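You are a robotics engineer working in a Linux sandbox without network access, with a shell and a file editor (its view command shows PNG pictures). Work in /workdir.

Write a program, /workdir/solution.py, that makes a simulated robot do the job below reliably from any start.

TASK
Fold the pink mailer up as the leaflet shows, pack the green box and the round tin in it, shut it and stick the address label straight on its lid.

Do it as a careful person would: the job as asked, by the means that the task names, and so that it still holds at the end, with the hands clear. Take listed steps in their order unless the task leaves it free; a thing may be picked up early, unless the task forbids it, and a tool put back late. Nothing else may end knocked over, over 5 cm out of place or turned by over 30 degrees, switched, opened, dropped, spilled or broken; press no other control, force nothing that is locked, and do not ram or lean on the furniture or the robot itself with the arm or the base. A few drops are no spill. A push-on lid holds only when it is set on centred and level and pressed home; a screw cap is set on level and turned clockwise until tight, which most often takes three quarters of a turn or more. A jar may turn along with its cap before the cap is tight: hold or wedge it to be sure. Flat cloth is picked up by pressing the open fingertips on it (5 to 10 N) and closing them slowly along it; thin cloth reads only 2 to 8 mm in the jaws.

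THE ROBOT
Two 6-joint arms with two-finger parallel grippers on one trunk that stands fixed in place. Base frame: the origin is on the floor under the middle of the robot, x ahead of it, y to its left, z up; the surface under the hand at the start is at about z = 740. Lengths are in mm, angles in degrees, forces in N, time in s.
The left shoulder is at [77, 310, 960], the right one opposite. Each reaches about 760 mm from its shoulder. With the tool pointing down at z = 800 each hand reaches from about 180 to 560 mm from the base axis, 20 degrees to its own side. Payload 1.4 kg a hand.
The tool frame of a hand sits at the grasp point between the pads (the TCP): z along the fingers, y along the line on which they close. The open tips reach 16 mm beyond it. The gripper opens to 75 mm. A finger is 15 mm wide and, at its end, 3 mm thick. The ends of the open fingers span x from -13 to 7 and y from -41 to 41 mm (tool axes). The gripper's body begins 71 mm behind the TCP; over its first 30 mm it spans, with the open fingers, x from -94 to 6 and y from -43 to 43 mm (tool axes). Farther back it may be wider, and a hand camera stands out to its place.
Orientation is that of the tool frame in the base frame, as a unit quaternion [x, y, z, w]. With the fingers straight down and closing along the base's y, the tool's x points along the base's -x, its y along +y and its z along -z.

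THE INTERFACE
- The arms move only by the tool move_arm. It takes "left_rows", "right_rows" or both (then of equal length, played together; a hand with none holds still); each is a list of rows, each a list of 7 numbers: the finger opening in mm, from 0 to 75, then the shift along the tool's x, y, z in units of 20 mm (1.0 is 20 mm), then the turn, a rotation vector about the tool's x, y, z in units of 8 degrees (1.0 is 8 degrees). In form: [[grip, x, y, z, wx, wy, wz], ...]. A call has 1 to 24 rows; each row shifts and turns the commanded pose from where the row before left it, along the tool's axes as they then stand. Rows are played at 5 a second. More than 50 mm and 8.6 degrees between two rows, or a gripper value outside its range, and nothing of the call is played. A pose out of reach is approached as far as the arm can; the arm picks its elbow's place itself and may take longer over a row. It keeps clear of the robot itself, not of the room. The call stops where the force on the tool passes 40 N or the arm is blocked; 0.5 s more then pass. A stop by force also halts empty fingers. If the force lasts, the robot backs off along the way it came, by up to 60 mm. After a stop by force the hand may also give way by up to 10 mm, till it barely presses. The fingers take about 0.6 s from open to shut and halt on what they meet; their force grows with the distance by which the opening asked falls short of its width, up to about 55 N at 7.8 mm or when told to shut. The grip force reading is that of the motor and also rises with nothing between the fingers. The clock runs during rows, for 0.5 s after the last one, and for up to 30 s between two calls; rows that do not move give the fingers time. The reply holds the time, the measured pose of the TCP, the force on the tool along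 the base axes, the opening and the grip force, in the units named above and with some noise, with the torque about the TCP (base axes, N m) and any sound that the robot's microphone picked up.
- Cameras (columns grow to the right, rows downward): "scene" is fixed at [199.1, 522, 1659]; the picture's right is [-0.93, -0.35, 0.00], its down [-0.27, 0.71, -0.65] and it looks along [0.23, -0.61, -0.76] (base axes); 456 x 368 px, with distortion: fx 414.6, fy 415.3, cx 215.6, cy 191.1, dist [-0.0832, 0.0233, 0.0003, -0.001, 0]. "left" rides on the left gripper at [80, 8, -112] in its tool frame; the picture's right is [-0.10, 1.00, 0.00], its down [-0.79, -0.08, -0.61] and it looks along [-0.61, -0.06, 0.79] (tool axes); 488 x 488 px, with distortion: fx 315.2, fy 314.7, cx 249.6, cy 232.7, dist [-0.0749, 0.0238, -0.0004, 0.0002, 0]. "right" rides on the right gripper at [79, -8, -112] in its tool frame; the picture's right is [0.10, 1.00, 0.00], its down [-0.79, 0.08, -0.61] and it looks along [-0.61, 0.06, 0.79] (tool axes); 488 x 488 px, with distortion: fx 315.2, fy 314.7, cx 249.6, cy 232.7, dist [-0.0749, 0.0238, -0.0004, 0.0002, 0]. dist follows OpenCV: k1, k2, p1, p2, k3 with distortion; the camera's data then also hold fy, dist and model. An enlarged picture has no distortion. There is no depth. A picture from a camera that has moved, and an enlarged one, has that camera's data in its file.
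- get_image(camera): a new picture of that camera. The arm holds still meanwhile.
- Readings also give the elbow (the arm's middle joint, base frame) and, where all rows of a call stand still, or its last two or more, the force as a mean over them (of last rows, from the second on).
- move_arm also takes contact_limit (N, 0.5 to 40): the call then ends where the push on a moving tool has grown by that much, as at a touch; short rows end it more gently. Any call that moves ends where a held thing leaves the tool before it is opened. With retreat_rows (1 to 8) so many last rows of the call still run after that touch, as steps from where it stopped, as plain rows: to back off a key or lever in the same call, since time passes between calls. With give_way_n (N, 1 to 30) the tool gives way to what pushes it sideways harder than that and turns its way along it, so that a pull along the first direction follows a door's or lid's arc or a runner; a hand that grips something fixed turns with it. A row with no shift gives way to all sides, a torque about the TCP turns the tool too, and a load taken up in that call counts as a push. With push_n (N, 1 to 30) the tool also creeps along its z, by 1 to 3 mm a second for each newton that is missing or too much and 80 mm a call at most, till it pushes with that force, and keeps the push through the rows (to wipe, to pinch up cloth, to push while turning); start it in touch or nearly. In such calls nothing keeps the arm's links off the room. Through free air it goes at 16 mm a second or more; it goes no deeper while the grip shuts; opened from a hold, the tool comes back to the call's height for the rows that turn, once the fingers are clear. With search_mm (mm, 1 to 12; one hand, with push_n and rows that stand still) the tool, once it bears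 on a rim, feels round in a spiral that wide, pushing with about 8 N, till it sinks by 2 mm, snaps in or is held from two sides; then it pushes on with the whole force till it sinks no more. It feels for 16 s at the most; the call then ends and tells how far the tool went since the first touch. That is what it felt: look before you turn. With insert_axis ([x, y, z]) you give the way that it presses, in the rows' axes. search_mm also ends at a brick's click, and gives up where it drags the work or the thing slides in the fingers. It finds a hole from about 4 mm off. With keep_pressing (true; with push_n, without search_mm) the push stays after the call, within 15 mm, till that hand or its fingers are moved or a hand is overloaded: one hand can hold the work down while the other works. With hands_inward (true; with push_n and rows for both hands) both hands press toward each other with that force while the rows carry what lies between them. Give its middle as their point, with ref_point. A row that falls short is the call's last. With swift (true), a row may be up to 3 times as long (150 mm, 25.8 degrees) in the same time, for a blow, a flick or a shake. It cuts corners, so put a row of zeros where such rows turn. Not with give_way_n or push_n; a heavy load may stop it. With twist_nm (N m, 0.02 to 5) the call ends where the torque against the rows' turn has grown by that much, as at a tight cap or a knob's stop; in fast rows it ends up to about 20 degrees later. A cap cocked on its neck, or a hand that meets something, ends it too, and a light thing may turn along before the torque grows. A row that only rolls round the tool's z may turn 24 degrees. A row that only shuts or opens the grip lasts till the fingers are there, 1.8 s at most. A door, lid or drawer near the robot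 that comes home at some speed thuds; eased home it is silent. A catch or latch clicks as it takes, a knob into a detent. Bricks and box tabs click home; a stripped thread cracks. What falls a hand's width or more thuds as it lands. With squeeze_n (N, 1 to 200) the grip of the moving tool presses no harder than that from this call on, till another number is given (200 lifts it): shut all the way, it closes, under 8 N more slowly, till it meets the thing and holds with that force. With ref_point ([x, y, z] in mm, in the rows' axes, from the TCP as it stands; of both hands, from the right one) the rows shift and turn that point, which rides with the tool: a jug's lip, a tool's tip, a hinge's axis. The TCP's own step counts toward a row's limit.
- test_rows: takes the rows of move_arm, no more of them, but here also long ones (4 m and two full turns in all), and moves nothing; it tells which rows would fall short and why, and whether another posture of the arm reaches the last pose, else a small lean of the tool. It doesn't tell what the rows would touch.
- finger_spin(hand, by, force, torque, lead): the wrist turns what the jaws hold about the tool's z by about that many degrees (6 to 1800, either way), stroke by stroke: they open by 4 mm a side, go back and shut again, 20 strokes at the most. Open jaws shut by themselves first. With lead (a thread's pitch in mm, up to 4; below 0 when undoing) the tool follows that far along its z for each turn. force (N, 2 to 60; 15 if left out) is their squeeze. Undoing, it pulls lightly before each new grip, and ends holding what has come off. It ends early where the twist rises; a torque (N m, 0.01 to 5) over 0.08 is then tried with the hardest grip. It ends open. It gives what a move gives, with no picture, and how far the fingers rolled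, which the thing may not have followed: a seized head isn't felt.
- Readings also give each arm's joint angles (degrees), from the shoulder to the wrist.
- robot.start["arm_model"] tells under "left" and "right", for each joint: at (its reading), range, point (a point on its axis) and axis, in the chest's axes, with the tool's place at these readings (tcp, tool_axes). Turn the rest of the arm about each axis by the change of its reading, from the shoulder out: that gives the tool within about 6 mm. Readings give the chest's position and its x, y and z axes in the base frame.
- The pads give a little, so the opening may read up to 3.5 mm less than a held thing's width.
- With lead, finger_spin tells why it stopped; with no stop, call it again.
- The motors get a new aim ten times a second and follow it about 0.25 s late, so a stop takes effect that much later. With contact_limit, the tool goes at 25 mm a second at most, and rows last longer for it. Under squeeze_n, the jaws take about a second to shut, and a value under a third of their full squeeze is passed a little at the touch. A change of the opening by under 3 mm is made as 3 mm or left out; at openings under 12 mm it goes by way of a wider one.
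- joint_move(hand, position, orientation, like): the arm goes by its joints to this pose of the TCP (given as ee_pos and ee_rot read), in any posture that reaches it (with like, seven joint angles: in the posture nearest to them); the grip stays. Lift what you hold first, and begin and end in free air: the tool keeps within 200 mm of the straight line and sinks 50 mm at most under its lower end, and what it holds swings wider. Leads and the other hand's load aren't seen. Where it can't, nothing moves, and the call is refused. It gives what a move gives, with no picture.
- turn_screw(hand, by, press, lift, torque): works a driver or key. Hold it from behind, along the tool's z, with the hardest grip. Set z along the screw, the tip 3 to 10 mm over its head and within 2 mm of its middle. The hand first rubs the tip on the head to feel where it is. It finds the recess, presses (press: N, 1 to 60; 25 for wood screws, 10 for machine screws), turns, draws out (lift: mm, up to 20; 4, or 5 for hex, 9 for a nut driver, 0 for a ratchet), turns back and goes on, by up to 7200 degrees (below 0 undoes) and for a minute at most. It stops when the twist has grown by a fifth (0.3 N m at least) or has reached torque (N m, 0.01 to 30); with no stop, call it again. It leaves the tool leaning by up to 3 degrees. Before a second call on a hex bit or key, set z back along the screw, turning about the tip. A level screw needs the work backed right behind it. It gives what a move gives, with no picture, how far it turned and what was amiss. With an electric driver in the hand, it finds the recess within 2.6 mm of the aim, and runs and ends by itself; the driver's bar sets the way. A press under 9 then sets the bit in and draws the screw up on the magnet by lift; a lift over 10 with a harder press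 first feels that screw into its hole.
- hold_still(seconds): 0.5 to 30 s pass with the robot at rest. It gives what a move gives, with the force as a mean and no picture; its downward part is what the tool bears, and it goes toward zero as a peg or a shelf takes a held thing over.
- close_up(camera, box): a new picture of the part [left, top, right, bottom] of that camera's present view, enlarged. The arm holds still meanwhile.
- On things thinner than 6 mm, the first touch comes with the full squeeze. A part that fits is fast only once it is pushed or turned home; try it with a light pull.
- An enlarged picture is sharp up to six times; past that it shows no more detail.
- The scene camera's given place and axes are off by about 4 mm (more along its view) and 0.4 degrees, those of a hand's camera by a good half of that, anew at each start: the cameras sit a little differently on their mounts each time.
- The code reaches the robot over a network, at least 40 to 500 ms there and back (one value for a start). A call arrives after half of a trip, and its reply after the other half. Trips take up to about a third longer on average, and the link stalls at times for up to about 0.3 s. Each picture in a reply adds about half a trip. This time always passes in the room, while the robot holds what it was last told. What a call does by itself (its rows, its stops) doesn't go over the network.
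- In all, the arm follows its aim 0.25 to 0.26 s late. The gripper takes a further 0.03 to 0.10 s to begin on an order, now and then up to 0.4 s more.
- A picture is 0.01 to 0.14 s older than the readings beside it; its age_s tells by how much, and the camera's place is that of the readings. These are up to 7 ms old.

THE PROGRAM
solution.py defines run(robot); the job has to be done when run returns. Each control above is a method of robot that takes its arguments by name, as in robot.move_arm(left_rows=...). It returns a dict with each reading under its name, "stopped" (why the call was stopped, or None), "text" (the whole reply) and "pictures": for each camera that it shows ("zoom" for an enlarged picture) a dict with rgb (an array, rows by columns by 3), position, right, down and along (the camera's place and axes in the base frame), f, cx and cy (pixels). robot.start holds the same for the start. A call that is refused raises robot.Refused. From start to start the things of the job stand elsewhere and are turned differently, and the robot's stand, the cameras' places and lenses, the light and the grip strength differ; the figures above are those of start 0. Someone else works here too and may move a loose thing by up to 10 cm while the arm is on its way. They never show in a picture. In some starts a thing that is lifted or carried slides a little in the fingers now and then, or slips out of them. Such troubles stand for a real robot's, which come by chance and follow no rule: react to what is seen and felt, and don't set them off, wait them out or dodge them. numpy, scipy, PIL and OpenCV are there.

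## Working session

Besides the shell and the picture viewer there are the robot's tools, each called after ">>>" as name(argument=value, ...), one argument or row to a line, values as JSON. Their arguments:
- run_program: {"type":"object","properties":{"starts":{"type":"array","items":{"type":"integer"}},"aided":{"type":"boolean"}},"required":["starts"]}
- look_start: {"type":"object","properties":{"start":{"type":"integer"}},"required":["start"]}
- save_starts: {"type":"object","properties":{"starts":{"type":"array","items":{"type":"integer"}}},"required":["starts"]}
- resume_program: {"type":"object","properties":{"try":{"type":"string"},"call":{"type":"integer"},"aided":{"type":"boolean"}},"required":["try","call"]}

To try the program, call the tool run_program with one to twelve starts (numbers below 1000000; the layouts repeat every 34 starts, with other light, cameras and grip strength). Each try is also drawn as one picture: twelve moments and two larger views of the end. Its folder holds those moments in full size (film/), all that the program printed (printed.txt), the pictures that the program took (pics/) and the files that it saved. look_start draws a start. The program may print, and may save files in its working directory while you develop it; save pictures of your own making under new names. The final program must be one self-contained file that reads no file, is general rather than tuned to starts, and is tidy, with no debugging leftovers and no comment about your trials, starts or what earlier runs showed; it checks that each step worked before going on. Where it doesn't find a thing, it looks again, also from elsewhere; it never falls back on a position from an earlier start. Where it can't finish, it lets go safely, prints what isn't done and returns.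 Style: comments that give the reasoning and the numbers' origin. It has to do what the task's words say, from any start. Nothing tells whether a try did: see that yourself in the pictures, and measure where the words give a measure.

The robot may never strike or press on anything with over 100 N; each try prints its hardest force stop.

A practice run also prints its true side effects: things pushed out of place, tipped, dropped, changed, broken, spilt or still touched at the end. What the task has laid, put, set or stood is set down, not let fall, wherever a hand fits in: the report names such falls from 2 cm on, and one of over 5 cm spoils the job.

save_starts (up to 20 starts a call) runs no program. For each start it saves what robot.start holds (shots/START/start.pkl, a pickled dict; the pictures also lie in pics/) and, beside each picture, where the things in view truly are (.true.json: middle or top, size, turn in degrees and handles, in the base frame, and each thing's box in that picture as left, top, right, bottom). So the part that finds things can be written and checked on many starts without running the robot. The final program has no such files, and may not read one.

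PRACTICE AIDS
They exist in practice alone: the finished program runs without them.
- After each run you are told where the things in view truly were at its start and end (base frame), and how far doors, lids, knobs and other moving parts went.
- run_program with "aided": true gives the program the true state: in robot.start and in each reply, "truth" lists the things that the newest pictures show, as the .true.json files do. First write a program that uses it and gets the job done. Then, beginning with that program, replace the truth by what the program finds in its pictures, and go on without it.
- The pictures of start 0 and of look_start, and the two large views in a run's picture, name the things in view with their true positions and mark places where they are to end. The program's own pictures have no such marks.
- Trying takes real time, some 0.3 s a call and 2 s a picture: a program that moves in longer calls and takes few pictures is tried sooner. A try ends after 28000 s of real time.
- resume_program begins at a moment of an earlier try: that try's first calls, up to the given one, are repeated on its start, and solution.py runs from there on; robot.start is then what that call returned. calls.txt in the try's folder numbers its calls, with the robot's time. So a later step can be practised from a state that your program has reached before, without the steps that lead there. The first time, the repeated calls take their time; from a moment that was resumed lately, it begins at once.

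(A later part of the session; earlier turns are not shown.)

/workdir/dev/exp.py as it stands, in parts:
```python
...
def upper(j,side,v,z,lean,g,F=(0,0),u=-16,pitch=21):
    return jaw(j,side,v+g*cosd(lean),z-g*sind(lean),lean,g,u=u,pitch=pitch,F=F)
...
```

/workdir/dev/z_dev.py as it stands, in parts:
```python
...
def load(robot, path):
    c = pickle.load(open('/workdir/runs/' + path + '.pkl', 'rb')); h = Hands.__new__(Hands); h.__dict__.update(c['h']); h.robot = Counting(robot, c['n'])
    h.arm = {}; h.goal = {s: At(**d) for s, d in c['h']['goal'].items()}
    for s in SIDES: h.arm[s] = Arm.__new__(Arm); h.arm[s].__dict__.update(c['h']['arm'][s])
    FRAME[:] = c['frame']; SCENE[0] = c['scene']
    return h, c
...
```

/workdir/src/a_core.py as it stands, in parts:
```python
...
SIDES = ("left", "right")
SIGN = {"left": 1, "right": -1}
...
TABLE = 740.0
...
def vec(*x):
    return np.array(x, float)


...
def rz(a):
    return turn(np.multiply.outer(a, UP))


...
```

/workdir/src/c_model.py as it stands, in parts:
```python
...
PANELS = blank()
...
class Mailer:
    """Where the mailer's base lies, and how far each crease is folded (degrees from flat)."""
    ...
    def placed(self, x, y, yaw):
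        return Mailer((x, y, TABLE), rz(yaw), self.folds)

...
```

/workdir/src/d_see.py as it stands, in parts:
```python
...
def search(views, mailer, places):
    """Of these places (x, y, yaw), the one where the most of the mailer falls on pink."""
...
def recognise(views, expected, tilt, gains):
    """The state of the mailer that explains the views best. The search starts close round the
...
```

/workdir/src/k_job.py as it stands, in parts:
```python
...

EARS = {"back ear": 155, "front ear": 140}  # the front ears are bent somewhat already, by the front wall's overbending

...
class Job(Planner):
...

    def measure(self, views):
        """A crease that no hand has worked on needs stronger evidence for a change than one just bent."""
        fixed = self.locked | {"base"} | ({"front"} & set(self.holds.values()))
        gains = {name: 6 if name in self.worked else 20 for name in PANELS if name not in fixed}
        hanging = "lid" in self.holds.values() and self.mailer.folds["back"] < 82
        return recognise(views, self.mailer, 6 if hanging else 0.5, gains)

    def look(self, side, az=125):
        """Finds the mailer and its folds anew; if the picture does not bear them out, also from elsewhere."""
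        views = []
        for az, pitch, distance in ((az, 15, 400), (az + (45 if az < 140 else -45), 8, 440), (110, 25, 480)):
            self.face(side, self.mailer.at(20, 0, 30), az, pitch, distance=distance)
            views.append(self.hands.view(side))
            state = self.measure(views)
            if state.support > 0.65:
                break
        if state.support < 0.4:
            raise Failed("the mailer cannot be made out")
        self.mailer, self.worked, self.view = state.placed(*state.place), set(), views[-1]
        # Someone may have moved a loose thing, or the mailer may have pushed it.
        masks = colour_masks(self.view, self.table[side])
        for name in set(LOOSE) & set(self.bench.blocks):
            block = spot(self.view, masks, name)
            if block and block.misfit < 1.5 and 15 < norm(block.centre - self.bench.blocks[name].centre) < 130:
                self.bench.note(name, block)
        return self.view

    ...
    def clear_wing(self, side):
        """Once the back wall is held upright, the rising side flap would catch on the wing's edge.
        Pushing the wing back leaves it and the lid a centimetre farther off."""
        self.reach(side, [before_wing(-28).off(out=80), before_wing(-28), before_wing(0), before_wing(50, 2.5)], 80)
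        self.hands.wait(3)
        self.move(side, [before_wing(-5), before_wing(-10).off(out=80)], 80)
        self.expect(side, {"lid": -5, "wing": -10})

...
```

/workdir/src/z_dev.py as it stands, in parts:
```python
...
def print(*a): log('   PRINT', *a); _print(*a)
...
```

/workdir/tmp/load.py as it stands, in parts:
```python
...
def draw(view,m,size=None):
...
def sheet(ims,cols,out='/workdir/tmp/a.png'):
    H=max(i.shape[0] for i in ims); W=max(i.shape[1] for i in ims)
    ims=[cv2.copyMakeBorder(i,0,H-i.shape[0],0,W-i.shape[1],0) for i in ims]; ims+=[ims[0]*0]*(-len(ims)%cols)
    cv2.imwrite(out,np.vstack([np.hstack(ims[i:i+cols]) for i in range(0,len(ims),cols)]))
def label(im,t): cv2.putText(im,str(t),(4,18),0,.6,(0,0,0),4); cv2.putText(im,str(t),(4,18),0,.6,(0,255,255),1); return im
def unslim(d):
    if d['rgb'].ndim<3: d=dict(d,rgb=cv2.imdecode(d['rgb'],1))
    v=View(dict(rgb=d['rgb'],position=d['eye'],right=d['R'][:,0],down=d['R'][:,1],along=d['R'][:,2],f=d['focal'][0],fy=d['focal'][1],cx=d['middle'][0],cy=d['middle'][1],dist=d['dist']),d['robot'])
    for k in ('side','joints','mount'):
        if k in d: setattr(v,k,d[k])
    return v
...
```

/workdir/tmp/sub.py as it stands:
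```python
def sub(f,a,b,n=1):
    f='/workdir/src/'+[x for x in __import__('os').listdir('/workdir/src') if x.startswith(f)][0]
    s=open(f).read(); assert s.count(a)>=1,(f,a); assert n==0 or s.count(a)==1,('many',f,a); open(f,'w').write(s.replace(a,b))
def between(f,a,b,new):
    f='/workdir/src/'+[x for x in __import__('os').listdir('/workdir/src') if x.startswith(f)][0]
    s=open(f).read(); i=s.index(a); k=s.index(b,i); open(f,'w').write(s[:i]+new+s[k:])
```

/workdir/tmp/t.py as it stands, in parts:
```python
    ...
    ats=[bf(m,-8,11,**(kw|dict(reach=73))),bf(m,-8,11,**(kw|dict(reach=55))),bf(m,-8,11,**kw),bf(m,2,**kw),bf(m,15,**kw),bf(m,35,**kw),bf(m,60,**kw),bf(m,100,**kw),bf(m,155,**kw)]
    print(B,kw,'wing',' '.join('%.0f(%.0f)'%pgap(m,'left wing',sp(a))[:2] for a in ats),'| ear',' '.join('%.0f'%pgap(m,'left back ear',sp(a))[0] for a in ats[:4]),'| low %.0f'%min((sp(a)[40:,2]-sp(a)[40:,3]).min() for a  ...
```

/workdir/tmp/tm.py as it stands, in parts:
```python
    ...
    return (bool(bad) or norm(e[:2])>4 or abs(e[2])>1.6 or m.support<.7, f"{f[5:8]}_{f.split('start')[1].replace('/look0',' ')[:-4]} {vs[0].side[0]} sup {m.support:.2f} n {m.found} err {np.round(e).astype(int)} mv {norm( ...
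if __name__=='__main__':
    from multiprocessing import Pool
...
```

```bash
cd /workdir; sed -n 1,212p src/d_see.py; ls tmp/*.py | tr '\n' ' '; ls runs/10[56]*/look*.pkl | wc -l
```

```text
# ---------------------------------------------------------------------------- seeing

def sample(image, pixels, outside=0.0):
    return map_coordinates(image, np.moveaxis(pixels[..., ::-1], -1, 0), order=1, cval=outside)


def pick(mask, pixels):
    """The mask's values at the nearest pixels; 0 outside the picture."""
    k = (pixels + 1.5).clip(0, np.array(mask.shape[::-1]) + 1).astype(int)
    return np.pad(mask, 1)[k[..., 1], k[..., 0]]


class View:
    """A picture, the place of its camera, and the robot's spheres that may hide things in it."""

    def __init__(self, picture, robot):
        self.rgb = np.asarray(picture["rgb"])
        self.eye = np.array(picture["position"], float)
        self.R = Rotation.from_matrix(np.array([picture[k] for k in ("right", "down", "along")]).T).as_matrix()
        self.focal = vec(picture["f"], picture.get("fy", picture["f"]))
        self.middle = vec(picture["cx"], picture["cy"])
        self.dist = np.array(picture.get("dist", np.zeros(5)), float)
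        self.robot = robot
        # Red plus blue over green tells the board from the table, the wall and white paper
        # in any light: it reads 0.19 to 0.35 of red plus green on the board and under 0.06 on those.
        # In an overexposed picture red cannot pass 255, which leaves less of the difference.
        r, g, b = cv2.split(cv2.GaussianBlur(self.rgb.astype(np.float32), (0, 0), 0.7))
        self.tint = r + b - 2 * g
        room = 0.62 * np.maximum(255 - g, 9)
        self.pink = (self.tint > np.minimum(0.115 * (r + g), room)) & (r - g > np.minimum(18, room)) & (b > 0.8 * g)
        # The gripper, the stand and the feeder are nearly black, and may hide the board's edge.
        dark = cv2.erode(((np.maximum(r, g) < 85) & ~self.pink).astype(np.uint8), np.ones((5, 5)))
        self.dark = cv2.dilate(dark, np.ones((13, 13))) > 0
        # What a pixel says for the mailer being there: 1 if it is pink, 0 if the robot may be in the way.
        hidden = self.dark.astype(np.uint8)
        for pixel, depth, radius in zip(self.project(robot[:, :3]), (robot[:, :3] - self.eye) @ self.R[:, 2], robot[:, 3]):
            if depth > 25:
                cv2.circle(hidden, pixel.astype(int).tolist(), int(self.focal[0] * (radius + 4) / depth), 1, -1)
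        self.votes = np.where(self.pink, 1, hidden.astype(np.int8) - 1).astype(np.int8)
        self.border = self.tree = None

    def project(self, points):
        d = (points - self.eye) @ self.R
        xy = (d[..., :2] / np.maximum(d[..., 2:], 1e-3)).clip(-1.5, 1.5)
        k1, k2, p1, p2, _ = self.dist
        r2 = (xy ** 2).sum(-1, keepdims=True)
        xy = xy * (1 + k1 * r2 + k2 * r2 ** 2 + 2 * (xy @ [p2, p1])[..., None]) + r2 * [p2, p1]
        return xy * self.focal + self.middle

    def onto(self, pixels, z):
        """The points at height z that these pixels show."""
        xy = cv2.undistortPoints(((pixels - self.middle) / self.focal).reshape(-1, 1, 2), np.eye(3), self.dist)
        rays = np.c_[xy[:, 0], np.ones(len(xy))] @ self.R.T
        return self.eye + rays * (z - self.eye[2]) / np.minimum(rays[:, 2:], -1e-3)

    def within(self, pixels):
        return ((pixels > 3) & (pixels < np.array(self.rgb.shape[1::-1]) - 4)).all(-1)

    def sees(self, points, margin=5):
        """Which points are in the picture, and not behind the robot or within margin of its outline."""
        rays, centres = points - self.eye, self.robot[:, :3] - self.eye
        along = unit(rays) @ centres.T
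        near = (centres ** 2).sum(1) - along ** 2 < (self.robot[:, 3] + margin * np.minimum(along / 200, 1)) ** 2
        pixels = self.project(points)
        return self.within(pixels) & ~pick(self.dark, pixels) & ~(near & (along > 25) & (along < norm(rays)[:, None] + 5)).any(1)

    def contour(self):
        """The border of the pink, to a part of a pixel: points and ways out of it."""
        if self.border is None:
            mask = self.pink.astype(np.uint8)
            pixels = np.argwhere((mask > cv2.erode(mask, cv2.getStructuringElement(cv2.MORPH_CROSS, (3, 3)))) & ~self.dark)[:, ::-1]
            soft = cv2.GaussianBlur(mask.astype(np.float32), (0, 0), 1.3)
            ways = -unit(np.stack([cv2.Sobel(soft, -1, *d)[pixels[:, 1], pixels[:, 0]] for d in ((1, 0), (0, 1))], -1))
            steps = np.arange(-2.5, 3.6, 0.5)
            profile = sample(self.tint, pixels[:, None] + steps[:, None] * ways[:, None])
            fall = profile[:, :-2] - profile[:, 2:]
            weight = np.maximum(fall - 0.5 * fall.max(1, keepdims=True), 1e-6)
            points = pixels + (weight @ steps[1:-1] / weight.sum(1))[:, None] * ways
            self.border = np.vstack([points, [-1e3, -1e3]]), np.vstack([ways, [1, 0]])
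        return self.border

    def agreement(self, mailer):
        """How well this state of the mailer explains the picture, counted in edge points that are found;
        30 pixels of its outline filled with pink count for as much."""
        shape = np.zeros(self.votes.shape, np.int8)
        for corners in self.project(CORNERS @ inverse(mailer.turns) + mailer.shifts[:, None]):
            cv2.fillConvexPoly(shape, np.round(corners * 4).astype(np.int32), 1, shift=2)
        if self.tree is None:
            self.tree = cKDTree(np.hstack(self.contour()) * [1, 1, 4, 4])
        points, ways, _ = mailer.edges(self.eye)
        pixels = self.project(points)
        far = self.tree.query(np.c_[pixels, 4 * unit(self.project(points + ways) - pixels)], distance_upper_bound=9)[0]
        seen = self.within(pixels) & ~pick(self.dark, pixels) & (pick(self.votes, pixels) | (far < 3) != 0)
        return (shape * self.votes).sum() / 30 + (1.4 * np.exp(-(far[seen] / 4) ** 2) - 0.4).sum()


def search(views, mailer, places):
    """Of these places (x, y, yaw), the one where the most of the mailer falls on pink."""
    local = (mailer.points("face") - mailer.origin) @ mailer.R
    points = local @ inverse(rz(places[:, 2])) + np.c_[places[:, :2], np.full(len(places), mailer.origin[2])][:, None]
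    score = np.zeros(len(places))
    for view in views:
        score += pick(np.where(view.votes < 0, -2, view.votes), view.project(points)).sum(1)  # a miss counts double
    return mailer.placed(*places[score.argmax()])


def around(place, reach, step, swing, turn_step):
    shifts = np.arange(-reach, reach + 0.1, step)
    return place + grid(shifts, shifts, np.arange(-swing, swing + 0.1, turn_step))


def fit(views, guess, loose=None, free=(8, 8, 0.3, 0.1, 0.1, 4), gates=(12, 9, 6, 4, 3, 2, 1.5)):
    """Moves the model until its edges lie on those in the pictures. `free` is how far the guess may
    be off (shift, then turn, along x, y, z), `loose` the same for named creases; edges are matched
    within the gates (mm). The result has `support`, the share of its visible edges that was found,
    `found`, their number, and `doubt`, the covariance of the pose and those creases."""
    loose = loose or {}
    prior = 1 / np.r_[free, list(loose.values())] ** 2
    moves = np.array([[name in panel.line for name in loose] for panel in PANELS.values()]).reshape(len(PANELS), -1)
    x, mailer = np.zeros(len(prior)), guess
    for gate in gates:
        normal, pull, misses, owners = np.diag(prior), -prior * x, [], []
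        for view in views:
            points, ways, owner = mailer.edges(view.eye)
            keep = view.sees(points)
            points, ways, owner = points[keep], ways[keep], owner[keep]
            pixels = view.project(points)
            step = view.project(points + ways) - pixels
            scale, (border, border_ways) = norm(step), view.contour()
            # Nearest in place and direction: a quarter turn counts like twice the gate.
            weight = 1.4 * gate * (np.median(scale) if len(scale) else 1)
            far, nearest = cKDTree(np.c_[border, weight * border_ways]).query(np.c_[pixels, weight * unit(step)])
            slope = np.stack([((view.project(points + d) - pixels) * border_ways[nearest]).sum(1) for d in np.eye(3)], -1)
            slope = np.maximum((slope * ways).sum(1), 0.3 * scale)
            miss = ((border[nearest] - pixels) * border_ways[nearest]).sum(1) / slope
            miss = np.where(far < 1.6 * gate * scale + 1.5, miss, 99)
            columns = [ways, np.radians(cross(points - mailer.origin, ways))]
            for k, name in enumerate(loose):
                R, t = mailer.frames[name]
                lever = cross(points - R @ PANELS[name].hinge - t, ways) @ (R @ PANELS[name].axis)
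                columns.append(np.radians(lever * moves[owner, k])[:, None])
            J = np.hstack(columns)
            trust = np.maximum(1 - (miss / (1.6 * gate)) ** 2, 0) ** 2 / (0.7 + gate / 4) ** 2
            normal, pull = normal + (J.T * trust) @ J, pull + J.T @ (trust * miss)
            misses.append(miss)
            owners.append(owner)
        x = x + np.linalg.solve(normal, pull)
        mailer = Mailer(guess.origin + x[:3], turn(x[3:6]) @ guess.R,
                        guess.folds | {name: guess.folds[name] + d for name, d in zip(loose, x[6:])})
    found, owners = np.abs(np.concatenate(misses)) < 1.6, np.concatenate(owners)
    mailer.found, mailer.support, mailer.doubt = found.sum(), found.sum() / max(len(found), 1), np.linalg.inv(normal)
    mailer.confirmed = {name for k, name in enumerate(PANELS) if found[owners == k].sum() >= max(5, 0.6 * (owners == k).sum())}
    return mailer


RANGES = {"back": (0, 110, 6), "lid": (-18, 100, 6), "tuck": (-10, 125, 10), "front": (0, 110, 7), "ear": (-50, 115, 10),
          "wing": (-20, 115, 10), "outer": (0, 90, 8), "top": (0, 90, 12), "inner": (0, 100, 12)}
SIDE_STATES = ((0, 0, 0), (20, 0, 0), (44, 24, 0), (44, 50, 0), (48, 52, 63), (68, 54, 70), (84, 56, 76))


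def refold(views, mailer, confirmed, gains):
    """Tries each crease whose panel was not found where expected at all angles it may have. A change
    must be worth so many edge points as `gains` tells, so a panel that does not show is left as it is."""
    def agreement(state):
        return sum(view.agreement(state) for view in views)

    def attempt(name, changes):
        nonlocal mailer, best
        score, state = max(((agreement(state), state) for state in map(mailer.folded, changes)), key=lambda pair: pair[0])
        if score > best + gains[name]:
            mailer, best = state, score

    best = agreement(mailer)
    for side in SIDES:
        names = [f"{side} {name}" for name in ("outer", "top", "inner")]
        if names[2] in gains and names[2] not in confirmed:
            attempt(names[0], [dict(zip(names, state)) for state in SIDE_STATES])
    for name in gains:
        if name.replace("top", "inner") not in confirmed or name == "back" and "lid" not in confirmed:
            first, last, step = RANGES[name.split()[-1]]
            attempt(name, [{name: angle} for angle in range(first, last + 1, step)])
            if name == "back":  # the wall alone, the lid keeping its direction
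                attempt(name, [{"back": mailer.folds["back"] + d, "lid": mailer.folds["lid"] - d} for d in range(-30, 31, 6)])
    return mailer


def recognise(views, expected, tilt, gains):
    """The state of the mailer that explains the views best. The search starts close round the
    expected one, and widens to a hand's breadth and more while too few edges are found.
    Only the creases named in `gains` may have changed."""
    def refine(guess, gates):
        loose = {name: 3 if name in ("lid", "tuck") else 6 for name in gains}
        return fit(views, guess, loose, (10, 10, tilt, tilt, tilt, 4), gates)

    results = []
    for places in (around(expected.place, 24, 6, 6, 3), expected.place[None], around(expected.place, 64, 8, 16, 4),
                   around(expected.place, 144, 12, 36, 6)):
        guess = search(views, expected, places)
        state = refine(guess, (9, 6, 4, 3, 2))
        for _ in range(3):
            # What was not found goes back to its expected angle, lest it stay on an edge that is not its own.
            kept = state.folded({name: guess.folds[name] for name in PANELS if not any(name in PANELS[k].line for k in state.confirmed)})
            guess = refold(views, kept, state.confirmed, gains)
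            state = refine(guess, (6, 4, 3, 2, 1.5) if guess is not kept else (2, 1.5))
            if guess is kept:
                break
        results.append((sum(view.agreement(state) for view in views), len(results), state))
        if max(results)[2].support > 0.75:
            break
    return max(results)[2]
tmp/bg.py tmp/bg2.py tmp/bg3.py tmp/brk.py tmp/cal.py tmp/dbg.py tmp/e.py tmp/e1.py tmp/e2.py tmp/e3.py tmp/e4.py tmp/e5.py tmp/e6.py tmp/e7.py tmp/e85.py tmp/e86.py tmp/e90.py tmp/e91.py tmp/e92.py tmp/e93.py tmp/exp.py tmp/fake.py tmp/fit.py tmp/ft.py tmp/geo.py tmp/lay.py tmp/ld.py tmp/lib.py tmp/load.py tmp/lv.py tmp/maps.py tmp/mkcal.py tmp/mont.py tmp/mp.py tmp/o1.py tmp/p1.py tmp/pre.py tmp/pt.py tmp/rect.py tmp/redo.py tmp/sc.py tmp/seat.py tmp/sub.py tmp/t.py tmp/t1.py tmp/t2.py tmp/t_cal.py tmp/t_spot.py tmp/tab.py tmp/tin1.py tmp/tin2.py tmp/tm.py tmp/vs.py 542
```

```bash
cd /workdir; cat tmp/redo.py; cat tmp/sub.py; grep -ah LOOK runs/10[56]*/log.txt | python3 -c "
import sys,re,collections
n=0;bad=collections.Counter();big=0
for l in sys.stdin:
    m=re.search(r'err \[(.*?)\] \{(.*?)\}',l)
    if not m: continue
    n+=1; e=[float(x) for x in m[1].split()]
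    if max(abs(e[0]),abs(e[1]))>4.5 or abs(e[2])>3: big+=1
    for k,v in re.findall(r'(\w+): (-?\d+)',m[2]):
        if abs(int(v))>10: bad[k]+=1
print(n,big,bad)"
```

```text
"""usage: redo.py run ck [upto] : dry run on from a real checkpoint"""
import sys,glob
src=open('/workdir/tmp/fake.py').read().split("T={t['name']")[0]
d=glob.glob(f'/workdir/runs/{sys.argv[1]}')[0]; k=sys.argv[2]; UPTO=int(sys.argv[3]) if len(sys.argv)>3 else 99; sys.argv[1]=str(int(d.split('start')[1])%34)
exec(src)
import copy
r=R(); c=G['Counting'](r); j,D=G['unpk'](f'{d}/ck{k}.pkl',c); Dev=G['Dev']; Dev.job=j
for a,v in D.items(): setattr(Dev,a,v)
Dev.aided=True; r.arm=copy.deepcopy(j.hands.arm)
for a in r.arm.values(): a.errors=a.errors*0
r.r.update({a:v for a,v in j.hands.reply.items() if a.startswith(('left','right'))}); G['Job'].TRIES=1
try:
    for i,step in enumerate(j.steps()):
        if int(k)<=i<UPTO: Dev.step=step[0]; G['log']('=====',step[0]); j.insist(*step)
except Failed as e: print('FAILED',e)
def sub(f,a,b,n=1):
    f='/workdir/src/'+[x for x in __import__('os').listdir('/workdir/src') if x.startswith(f)][0]
    s=open(f).read(); assert s.count(a)>=1,(f,a); assert n==0 or s.count(a)==1,('many',f,a); open(f,'w').write(s.replace(a,b))
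def between(f,a,b,new):
    f='/workdir/src/'+[x for x in __import__('os').listdir('/workdir/src') if x.startswith(f)][0]
    s=open(f).read(); i=s.index(a); k=s.index(b,i); open(f,'w').write(s[:i]+new+s[k:])
542 33 Counter({'Ri': 28, 'Rfe': 19, 'Rt': 19, 'lid': 14, 'B': 12, 'Lfe': 12, 'Lo': 10, 'F': 10, 'Rbe': 9, 'Lt': 9, 'Lw': 8, 'Ro': 6, 'Rw': 5, 'Lbe': 3, 'tuck': 2})
```

```bash
cd /workdir; cat > tmp/ev.py <<'E'
exec(open('tmp/load.py').read())
SH={'front':'F','back':'B','lid':'lid','tuck':'tuck'}
for s in SIDES:
    for a,k in (('front ear','fe'),('back ear','be'),('outer','o'),('top','t'),('inner','i'),('wing','w')): SH[f'{s} {a}']=s[0].upper()+k
def recs(pat='runs/10[56]*/look*.pkl'):
    for f in sorted(glob.glob(pat)):
        r=pickle.load(open(f,'rb'))
        if 'truth' in r and r['truth'][2]<20: yield f,r
def report(f,r,place,folds,show=True):
    tp,tf=r['truth'][:2]; pp,pf=r['prior']; e=place-tp
    bad={k:v for k,v in tf.items() if abs(folds[k]-v)>(8 if k in('back','lid','front') else 14)}
    new={k:v for k,v in bad.items() if abs(pf[k]-v)<14}
    off=max(abs(e[:2]))>5.5 or abs(e[2])>3.5
    if show and (new or off): print(f[7:8]+f[14:17],r['n'],r['step'][:12],r['views'][0]['side'][0],len(r['views']),'OFF '+str(np.round(e)) if off else '',' '.join(f"{SH[k]}{'*'*(k in r['worked'])}:{pf[k]:.0f}/{v:.0f}>{folds[k]:.0f}" for k,v in bad.items()))
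    return off,len(new),len(bad)-len(new)
if __name__=='__main__':
    print(np.sum([report(f,r,*r['got']) for f,r in recs()],0))
E
python3 tmp/ev.py
```

```text
5277 164 folding the  r 1 OFF [ 7. -1. -0.] B:68/67>75
5281 229 rolling the  l 1  Ri:-1/11>-3
5281 260 rolling the  r 1  Rfe*:90/90>-0
5287 139 folding the  l 1 OFF [9. 0. 1.] B:75/74>84 lid:-2/-0>-9 Lo:-1/0>-16
5287 148 folding the  l 1 OFF [11. -0.  1.] B:84/61>76 lid:-9/-0>-13
5291 185 folding the  l 1 OFF [ 5. -3.  4.] F*:88/85>69 Lfe*:97/97>10 Rfe*:-4/-4>-20 Rbe*:-1/-1>20 Rw*:-2/0>51
5291 279 rolling the  l 1  Rt:37/49>75 Ri:73/15>-8
5299 135 folding the  l 1 OFF [12.  0. -0.] B:64/63>76 lid:-3/-0>-11 Lo:-1/0>-17
5299 240 rolling the  r 1  Rfe*:90/91>31
5303 64 raising the  r 1  F:0/0>69
5303 358 folding the  r 1 OFF [ 6.  1. -1.] 
5303 363 folding the  r 1 OFF [ 7.  2. -1.] 
5303 427 rubbing the  l 1  lid:94/91>100
6308 447 laying the l l 2  lid:96/92>109
6310 399 laying the l l 1  lid:94/91>100
6310 410 pressing the l 1  lid:100/91>107
6311 190 folding the  r 1  Rfe:-6/-1>109
6311 220 bending the  l 1 OFF [14. -5. -0.] F*:88/83>52 lid*:-4/-1>-16 Lfe*:92/93>-7 Rt*:0/60>-0
6311 250 bending the  l 1 OFF [-1. -6.  1.] Lfe*:80/93>2
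6312 135 folding the  l 1 OFF [12. -0.  1.] B:62/62>76 lid:-2/-0>-10 Lo:-1/0>-17
6312 144 folding the  l 1 OFF [13. -3.  0.] B:76/64>80 lid:-10/-1>-15
6312 153 folding the  l 1 OFF [11. -3.  0.] B:80/64>75 lid:-15/-1>-11
6312 162 folding the  l 1 OFF [11. -2. -1.] B:75/64>78 lid:-11/-1>-14
6315 168 folding the  l 1  F*:88/84>75 Rfe*:-3/-2>32
6316 201 bending the  l 1  Rfe*:91/90>-3
6321 139 folding the  l 1 OFF [11.  1. -0.] B:69/68>80 lid:-3/-0>-9 Lo:-1/0>-18
6321 148 folding the  l 1 OFF [13.  0. -0.] B:80/62>77 lid:-9/0>-13
6321 157 folding the  l 1 OFF [11. -0.  0.] B:77/62>75 lid:-13/0>-11
6321 184 folding the  l 1  Rfe*:-11/-10>10
6325 180 folding the  l 1 OFF [ 2. -9. -5.] lid*:-4/0>37 Lbe*:1/-1>30 Lw*:5/6>30
6325 492 pressing the l 1  lid:96/92>102
6333 146 folding the  l 1 OFF [10.  2. -1.] B:72/72>82 lid:-1/-0>-8 Lo:-1/0>-16
6333 155 folding the  l 1 OFF [11. -0. -0.] B:82/63>74 lid:-8/-0>-9
6333 259 rolling the  l 1  Rfe*:90/91>9 Ri*:-2/14>-1
6336 188 raising the  r 1  B*:50/56>47 Lfe:40/0>37
6336 246 folding the  l 1 OFF [7. 1. 1.] B:71/67>77 lid:-2/-1>-11
[20 55 46]
```

```bash
cd /workdir; cat > tmp/lv2.py <<'E'
exec(open('tmp/ev.py').read().split("if __name__")[0])
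ims=[]
for a in sys.argv[1:]:
    run,n=a.split(':'); f=glob.glob(f'runs/*{run[0]}_start{run[1:]}/look{int(n):04d}.pkl')[-1]; r=pickle.load(open(f,'rb')); v=unslim(r['views'][-1])
    m=Mailer((0,0,TABLE),np.eye(3),r['got'][1]).placed(*r['got'][0])
    ims.append(label(draw(v,m,720),a))
sheet(ims,2)
E
python3 tmp/lv2.py 6312:135 6321:139 6311:190 6316:201
```

```text
Traceback (most recent call last):
  File "/workdir/tmp/lv2.py", line 4, in <module>
    run,n=a.split(':'); f=glob.glob(f'runs/*{run[0]}_start{run[1:]}/look{int(n):04d}.pkl')[-1]; r=pickle.load(open(f,'rb')); v=unslim(r['views'][-1])
                          ~~~~~~~~~~~~~~~~~~~~~~~~~~~~~~~~~~~~~~~~~~~~~~~~~~~~~~~~~~~~~~~~^^^^
IndexError: list index out of range
```

View /workdir/tmp/a.png

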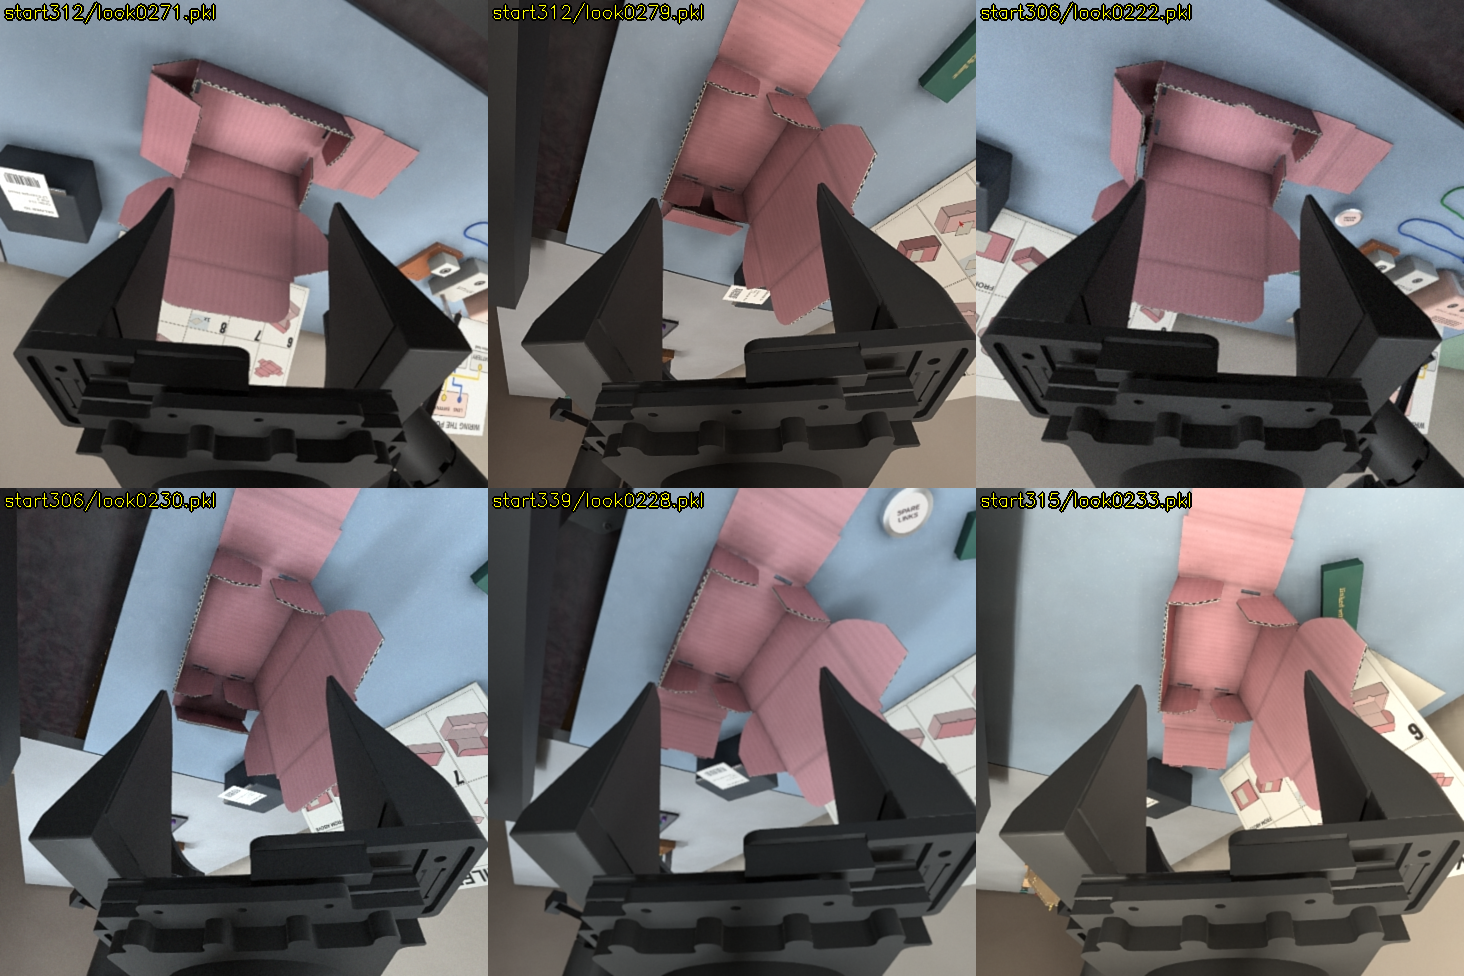

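```bash
cd /workdir; sed -i "s|f=glob.glob(f'runs/\*{run\[0\]}_start{run\[1:\]}/look{int(n):04d}.pkl')\[-1\]|f=min(glob.glob(f'runs/1?{run[0]}_start{run[1:]}/look*.pkl'),key=lambda f:abs(int(f[-8:-4])-int(n)-.4))|; s/draw(v,m,720)/draw(v,m,640)/" tmp/lv2.py; python3 tmp/lv2.py 6312:135 6321:139 6311:190 6316:201 && echo ok
```

```text
ok
```

View /workdir/tmp/a.png

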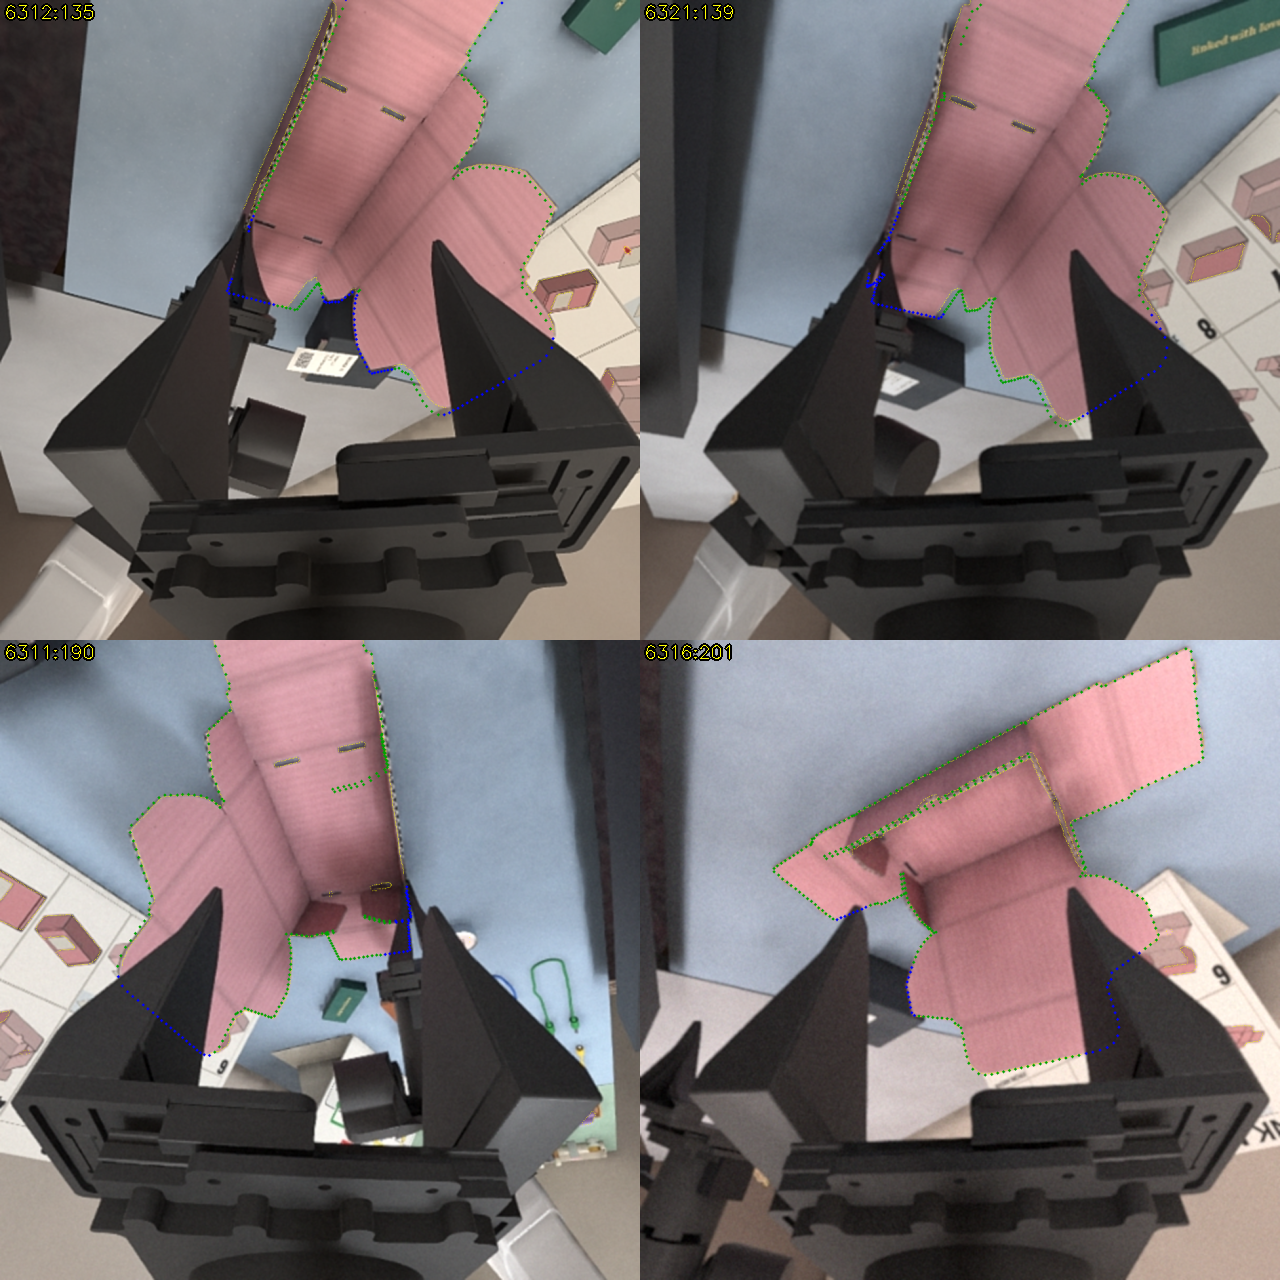

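```bash
cd /workdir; cp -r src old/src_ctx12a; cat > tmp/ev2.py <<'E'
exec(open('tmp/ev.py').read().split("if __name__")[0])
from multiprocessing import Pool
def one(a):
    f,r=a; views=[unslim(v) for v in r['views']]; pp,pf=r['prior']; tf=r['truth'][1]; st=r['step']; worked=set(r['worked'])
    if len(worked)>10:  # after a recovery
        side='left' if 'left' in st else 'right'
        worked={'back','lid'} if 'back wall' in st else {'front','back'} if 'front wall' in st else {side+' front ear',side+' back ear'} if 'ears' in st else {side+' outer',side+' top',side+' inner'} if 'flap' in st or 'roll' in st else set()
    pf=dict(pf)
    for k,v in tf.items():   # take earlier misreadings out of the prior
        if k not in worked and (abs(pf[k]-v)>10 and k.split()[-1] not in('wing','back') or abs(v)<2.5 and k.split()[-1] in ('outer','top','inner','tuck','front')): pf[k]=0 if abs(v)<2.5 else v
    r['prior']=pp,pf; r['worked']=worked
    j=Job.__new__(Job); j.mailer=Mailer((0,0,TABLE),np.eye(3),pf).placed(*pp); j.holds=r['holds']; j.worked=worked; j.locked=r['locked']
    t=time.process_time(); got=j.measure(views); r['views']=[{'side':v['side']} for v in r['views']]
    return f,r,got.place,got.folds,got.support,time.process_time()-t
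if __name__=='__main__':
    R=list(recs(*sys.argv[1:2]))
    with Pool(2) as p: out=p.map(one,R,8)
    print(np.sum([report(*o[:4]) for o in out],0),'cpu',np.mean([o[5] for o in out]).round(2),'low support',sum(o[4]<.65 for o in out))
    e=np.array([o[2]-o[1]['truth'][0] for o in out]); print('rms',np.sqrt((e**2).mean(0)),'median abs',np.median(abs(e),0))
    pickle.dump(out,open('tmp/ev2.pkl','wb'))
E
python3 - <<'E'
exec(open('tmp/sub.py').read())
between('k','    def measure(self, views):','    def look(self','''    def measure(self, views):
        """A crease just bent may be at any angle. So may those that a passing hand can brush, but a change
        there needs stronger evidence. The others are only measured anew, unless they are still flat."""
        gains = {name: np.inf for name, angle in self.mailer.folds.items() if angle}
        gains |= dict.fromkeys(("back", "lid", "left wing", "right wing"), 20) | dict.fromkeys(self.worked, 6)
        fixed = self.locked | ({"front"} & set(self.holds.values()))
        hanging = "lid" in self.holds.values() and self.mailer.folds["back"] < 82
        return recognise(views, self.mailer, 6 if hanging else 0.5, {name: gains[name] for name in PANELS if name in gains.keys() - fixed})

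''')
sub('d','''        if names[2] in gains and names[2] not in confirmed:''','''        if gains.get(names[2], np.inf) < np.inf and names[2] not in confirmed:''')
sub('d','''    for name in gains:
        if name.replace("top", "inner") not in confirmed or name == "back" and "lid" not in confirmed:''','''    for name, gain in gains.items():
        if gain < np.inf and (name.replace("top", "inner") not in confirmed or name == "back" and "lid" not in confirmed):''')
sub('d','''        if max(results)[2].support > 0.75:''','''        if len(results) > 1 and max(results)[2].support > 0.75:''')
E
time python3 tmp/ev2.py
```

```text
5277 164 folding the  r 1 OFF [ 7. -0. -0.] B:68/67>75
5281 260 rolling the  r 1  Rfe*:90/90>0
5281 286 rolling the  r 1  Rt*:54/61>47 Ri*:70/42>58
5287 157 folding the  l 1 OFF [ 9.  0. -1.] B:76/62>73 lid:0/-0>-10
5299 240 rolling the  r 1  Rfe*:90/91>31
5303 118 raising the  l 1  Lw:2/7>28
5303 363 folding the  r 1 OFF [ 7.  2. -1.] 
5303 427 rubbing the  l 1  lid:94/91>100
6306 229 rolling the  l 1  Ro:50/49>30
6308 447 laying the l l 2  lid:96/92>109
6310 399 laying the l l 1  lid:94/91>100
6310 410 pressing the l 1  lid:100/91>107
6311 220 bending the  l 1 OFF [20. -8. -0.] lid:-4/-1>-23 Rt*:0/60>1
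6311 227 bending the  l 1  Rt*:-0/60>3 Ri*:2/1>57
6311 250 bending the  l 1 OFF [-1. -9.  1.] 
6312 144 folding the  l 1 OFF [13. -2.  0.] B:76/64>82 lid:-10/-1>-19
6312 153 folding the  l 1 OFF [11. -2. -0.] B:80/64>76 lid:0/-1>-12
6312 162 folding the  l 1 OFF [11. -2. -0.] B:75/64>77 lid:0/-1>-12
6315 168 folding the  l 1  F:88/84>75 Rfe*:-3/-2>31
6316 369 folding the  r 1 OFF [ 6.  0. -2.] 
6325 180 folding the  l 1 OFF [ 13. -13.  -9.] Lfe*:-0/-6>-49 Lbe*:1/-1>-49
6325 183 folding the  l 2 OFF [10.  6. -3.] Lfe*:-0/-6>-38 Rw:2/1>-14
6325 492 pressing the l 1  lid:96/92>102
6333 155 folding the  l 1 OFF [11. -0. -1.] B:82/63>73
6336 246 folding the  l 1 OFF [ 7. -0.  1.] B:71/67>77 lid:-2/-1>-11
6336 407 packing the  l 1  Lw:-15/-12>9
[13 28 20] cpu 0.33 low support 6
rms [2.12 1.34 0.69] median abs [0.81 0.7  0.36]
real	1m33.679s
user	2m58.802s
sys	0m4.136s
```

```bash
cd /workdir; cat > tmp/t.py <<'E'
exec(open('tmp/ev.py').read().split("if __name__")[0])
import collections
out={o[0]:o for o in pickle.load(open('tmp/ev2.pkl','rb'))}
D=collections.defaultdict(list)
for f,r in recs():
    v=r['views'][0]; tp=r['truth'][0]; c=(v['eye']-[*tp[:2],TABLE])@rz(tp[2]); c[1]*=SIGN[v['side']]
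    e=(vec(*(out[f][2]-tp)[:2],0))@rz(tp[2])
    D[r['step'][:22],v['side'][0]].append([*c,tp[2],e[0],e[1]*SIGN[v['side']]])
for k,a in D.items():
    a=np.array(a); print(k,len(a),'cam u',np.percentile(a[:,0],[5,50,95]).round(),'v',np.percentile(a[:,1],[5,50,95]).round(),'yaw',np.percentile(a[:,3],[5,50,95]).round(),'eu %.1f±%.1f ev %.1f±%.1f'%(a[:,4].mean(),a[:,4].std(),a[:,5].mean(),a[:,5].std()))
a=np.array(D['folding the left ears ','l']+D['folding the right ears','r'])
for lo in range(-180,-20,20): 
    k=(a[:,0]>=lo)&(a[:,0]<lo+20)
    if k.any(): print(lo,k.sum(),np.abs(a[k,4]).mean().round(1),np.abs(a[k,4]).max().round(1))
E
python3 tmp/t.py
```

```text
('raising the back wall', 'r') 59 cam u [-204. -113.  -25.] v [108. 208. 245.] yaw [-8.  5. 29.] eu -0.2±0.6 ev -0.0±0.9
('raising the front wall', 'l') 16 cam u [-244. -229.  -43.] v [ -3.  48. 241.] yaw [-32. -22.  18.] eu 0.2±0.9 ev -0.2±1.3
('folding the left ears ', 'l') 69 cam u [-162. -107.  -24.] v [167. 214. 251.] yaw [-14.   2.  26.] eu 1.9±3.1 ev -0.2±2.3
('folding the right ears', 'r') 60 cam u [-178. -133.  -11.] v [166. 217. 254.] yaw [-26.   4.  16.] eu 0.4±1.4 ev 0.0±0.8
('bending the right flap', 'r') 38 cam u [-256. -215. -196.] v [ 53.  86. 143.] yaw [-8.  4. 21.] eu 0.4±1.1 ev -0.1±1.3
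('rolling the right wall', 'l') 34 cam u [-138.  -80.  -42.] v [197. 230. 274.] yaw [-5.  9. 19.] eu 0.8±1.2 ev 0.0±1.0
('rolling the right wall', 'r') 61 cam u [-222. -214. -191.] v [ 56.  84. 177.] yaw [-6.  8. 19.] eu 0.6±1.1 ev -0.6±1.0
('bending the left flap', 'l') 30 cam u [-231. -214. -140.] v [ 64.  91. 235.] yaw [-7. -3.  3.] eu 1.2±0.7 ev -0.2±1.1
('raising the back wall', 'l') 30 cam u [-118.  -47.   83.] v [196. 239. 252.] yaw [-5. 11. 32.] eu 0.2±0.8 ev 0.4±0.8
('raising the front wall', 'r') 11 cam u [-240. -234. -229.] v [-41.  26.  54.] yaw [18. 24. 39.] eu 0.5±0.7 ev -1.0±0.7
('folding the right ears', 'l') 6 cam u [-181. -147.  -95.] v [169. 186. 226.] yaw [-16.  -9.   6.] eu 0.2±1.1 ev 0.6±1.0
('rolling the left wall', 'l') 21 cam u [-227. -212. -178.] v [ 55.  78. 188.] yaw [-13.  -4.   5.] eu 0.8±1.1 ev -0.6±0.9
('packing the green box', 'l') 19 cam u [-46.  -5. 145.] v [216. 246. 254.] yaw [-6.  2. 37.] eu 0.4±1.7 ev -0.8±0.9
('packing the tin', 'l') 12 cam u [-40. -33.  18.] v [243. 248. 256.] yaw [-6. -4.  7.] eu 1.1±1.6 ev -0.5±0.9
('folding the right wing', 'l') 6 cam u [-158. -148. -136.] v [177. 187. 200.] yaw [-12. -10.  -5.] eu 1.5±1.4 ev -0.2±1.0
('folding the right wing', 'r') 13 cam u [-99. -79. -67.] v [217. 229. 238.] yaw [-13. -10.  -4.] eu 2.8±2.0 ev -1.1±0.6
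('folding the left wing ', 'r') 6 cam u [-101.  -86.  -66.] v [213. 227. 234.] yaw [-12.  -9.  -4.] eu 1.6±2.4 ev -1.8±0.7
('folding the left wing ', 'l') 12 cam u [-165. -151. -135.] v [173. 189. 201.] yaw [-14.  -9.  -4.] eu 1.6±1.0 ev -0.4±0.8
('bending the tuck flap', 'r') 6 cam u [-36. -24.  -3.] v [243. 249. 256.] yaw [-14.  -9.  -5.] eu -0.7±0.9 ev -0.8±0.7
('shutting the lid', 'r') 7 cam u [-25.  -7.  30.] v [239. 246. 251.] yaw [-17. -10.  -6.] eu 0.0±0.8 ev -0.9±0.7
('laying the label on', 'l') 7 cam u [-84. -70. -43.] v [230. 235. 249.] yaw [-17. -13.  -6.] eu 1.6±1.7 ev -0.5±1.5
('rubbing the label down', 'l') 1 cam u [14. 14. 14.] v [230. 230. 230.] yaw [-17. -17. -17.] eu 1.3±0.0 ev -2.7±0.0
('pressing the label dow', 'l') 5 cam u [-85. -63. -46.] v [230. 242. 252.] yaw [-16. -10.  -6.] eu 1.2±1.4 ev -0.4±0.6
('bending the right flap', 'l') 4 cam u [-223. -195. -176.] v [106. 116. 130.] yaw [-31. -24. -18.] eu 5.6±8.9 ev -2.5±3.8
-180 13 1.1 2.5
-160 31 0.8 2.3
-140 18 1.0 3.3
-120 14 2.5 13.1
-100 22 3.4 10.9
-80 2 1.0 1.8
-60 7 2.9 11.9
-40 10 1.1 1.9
```

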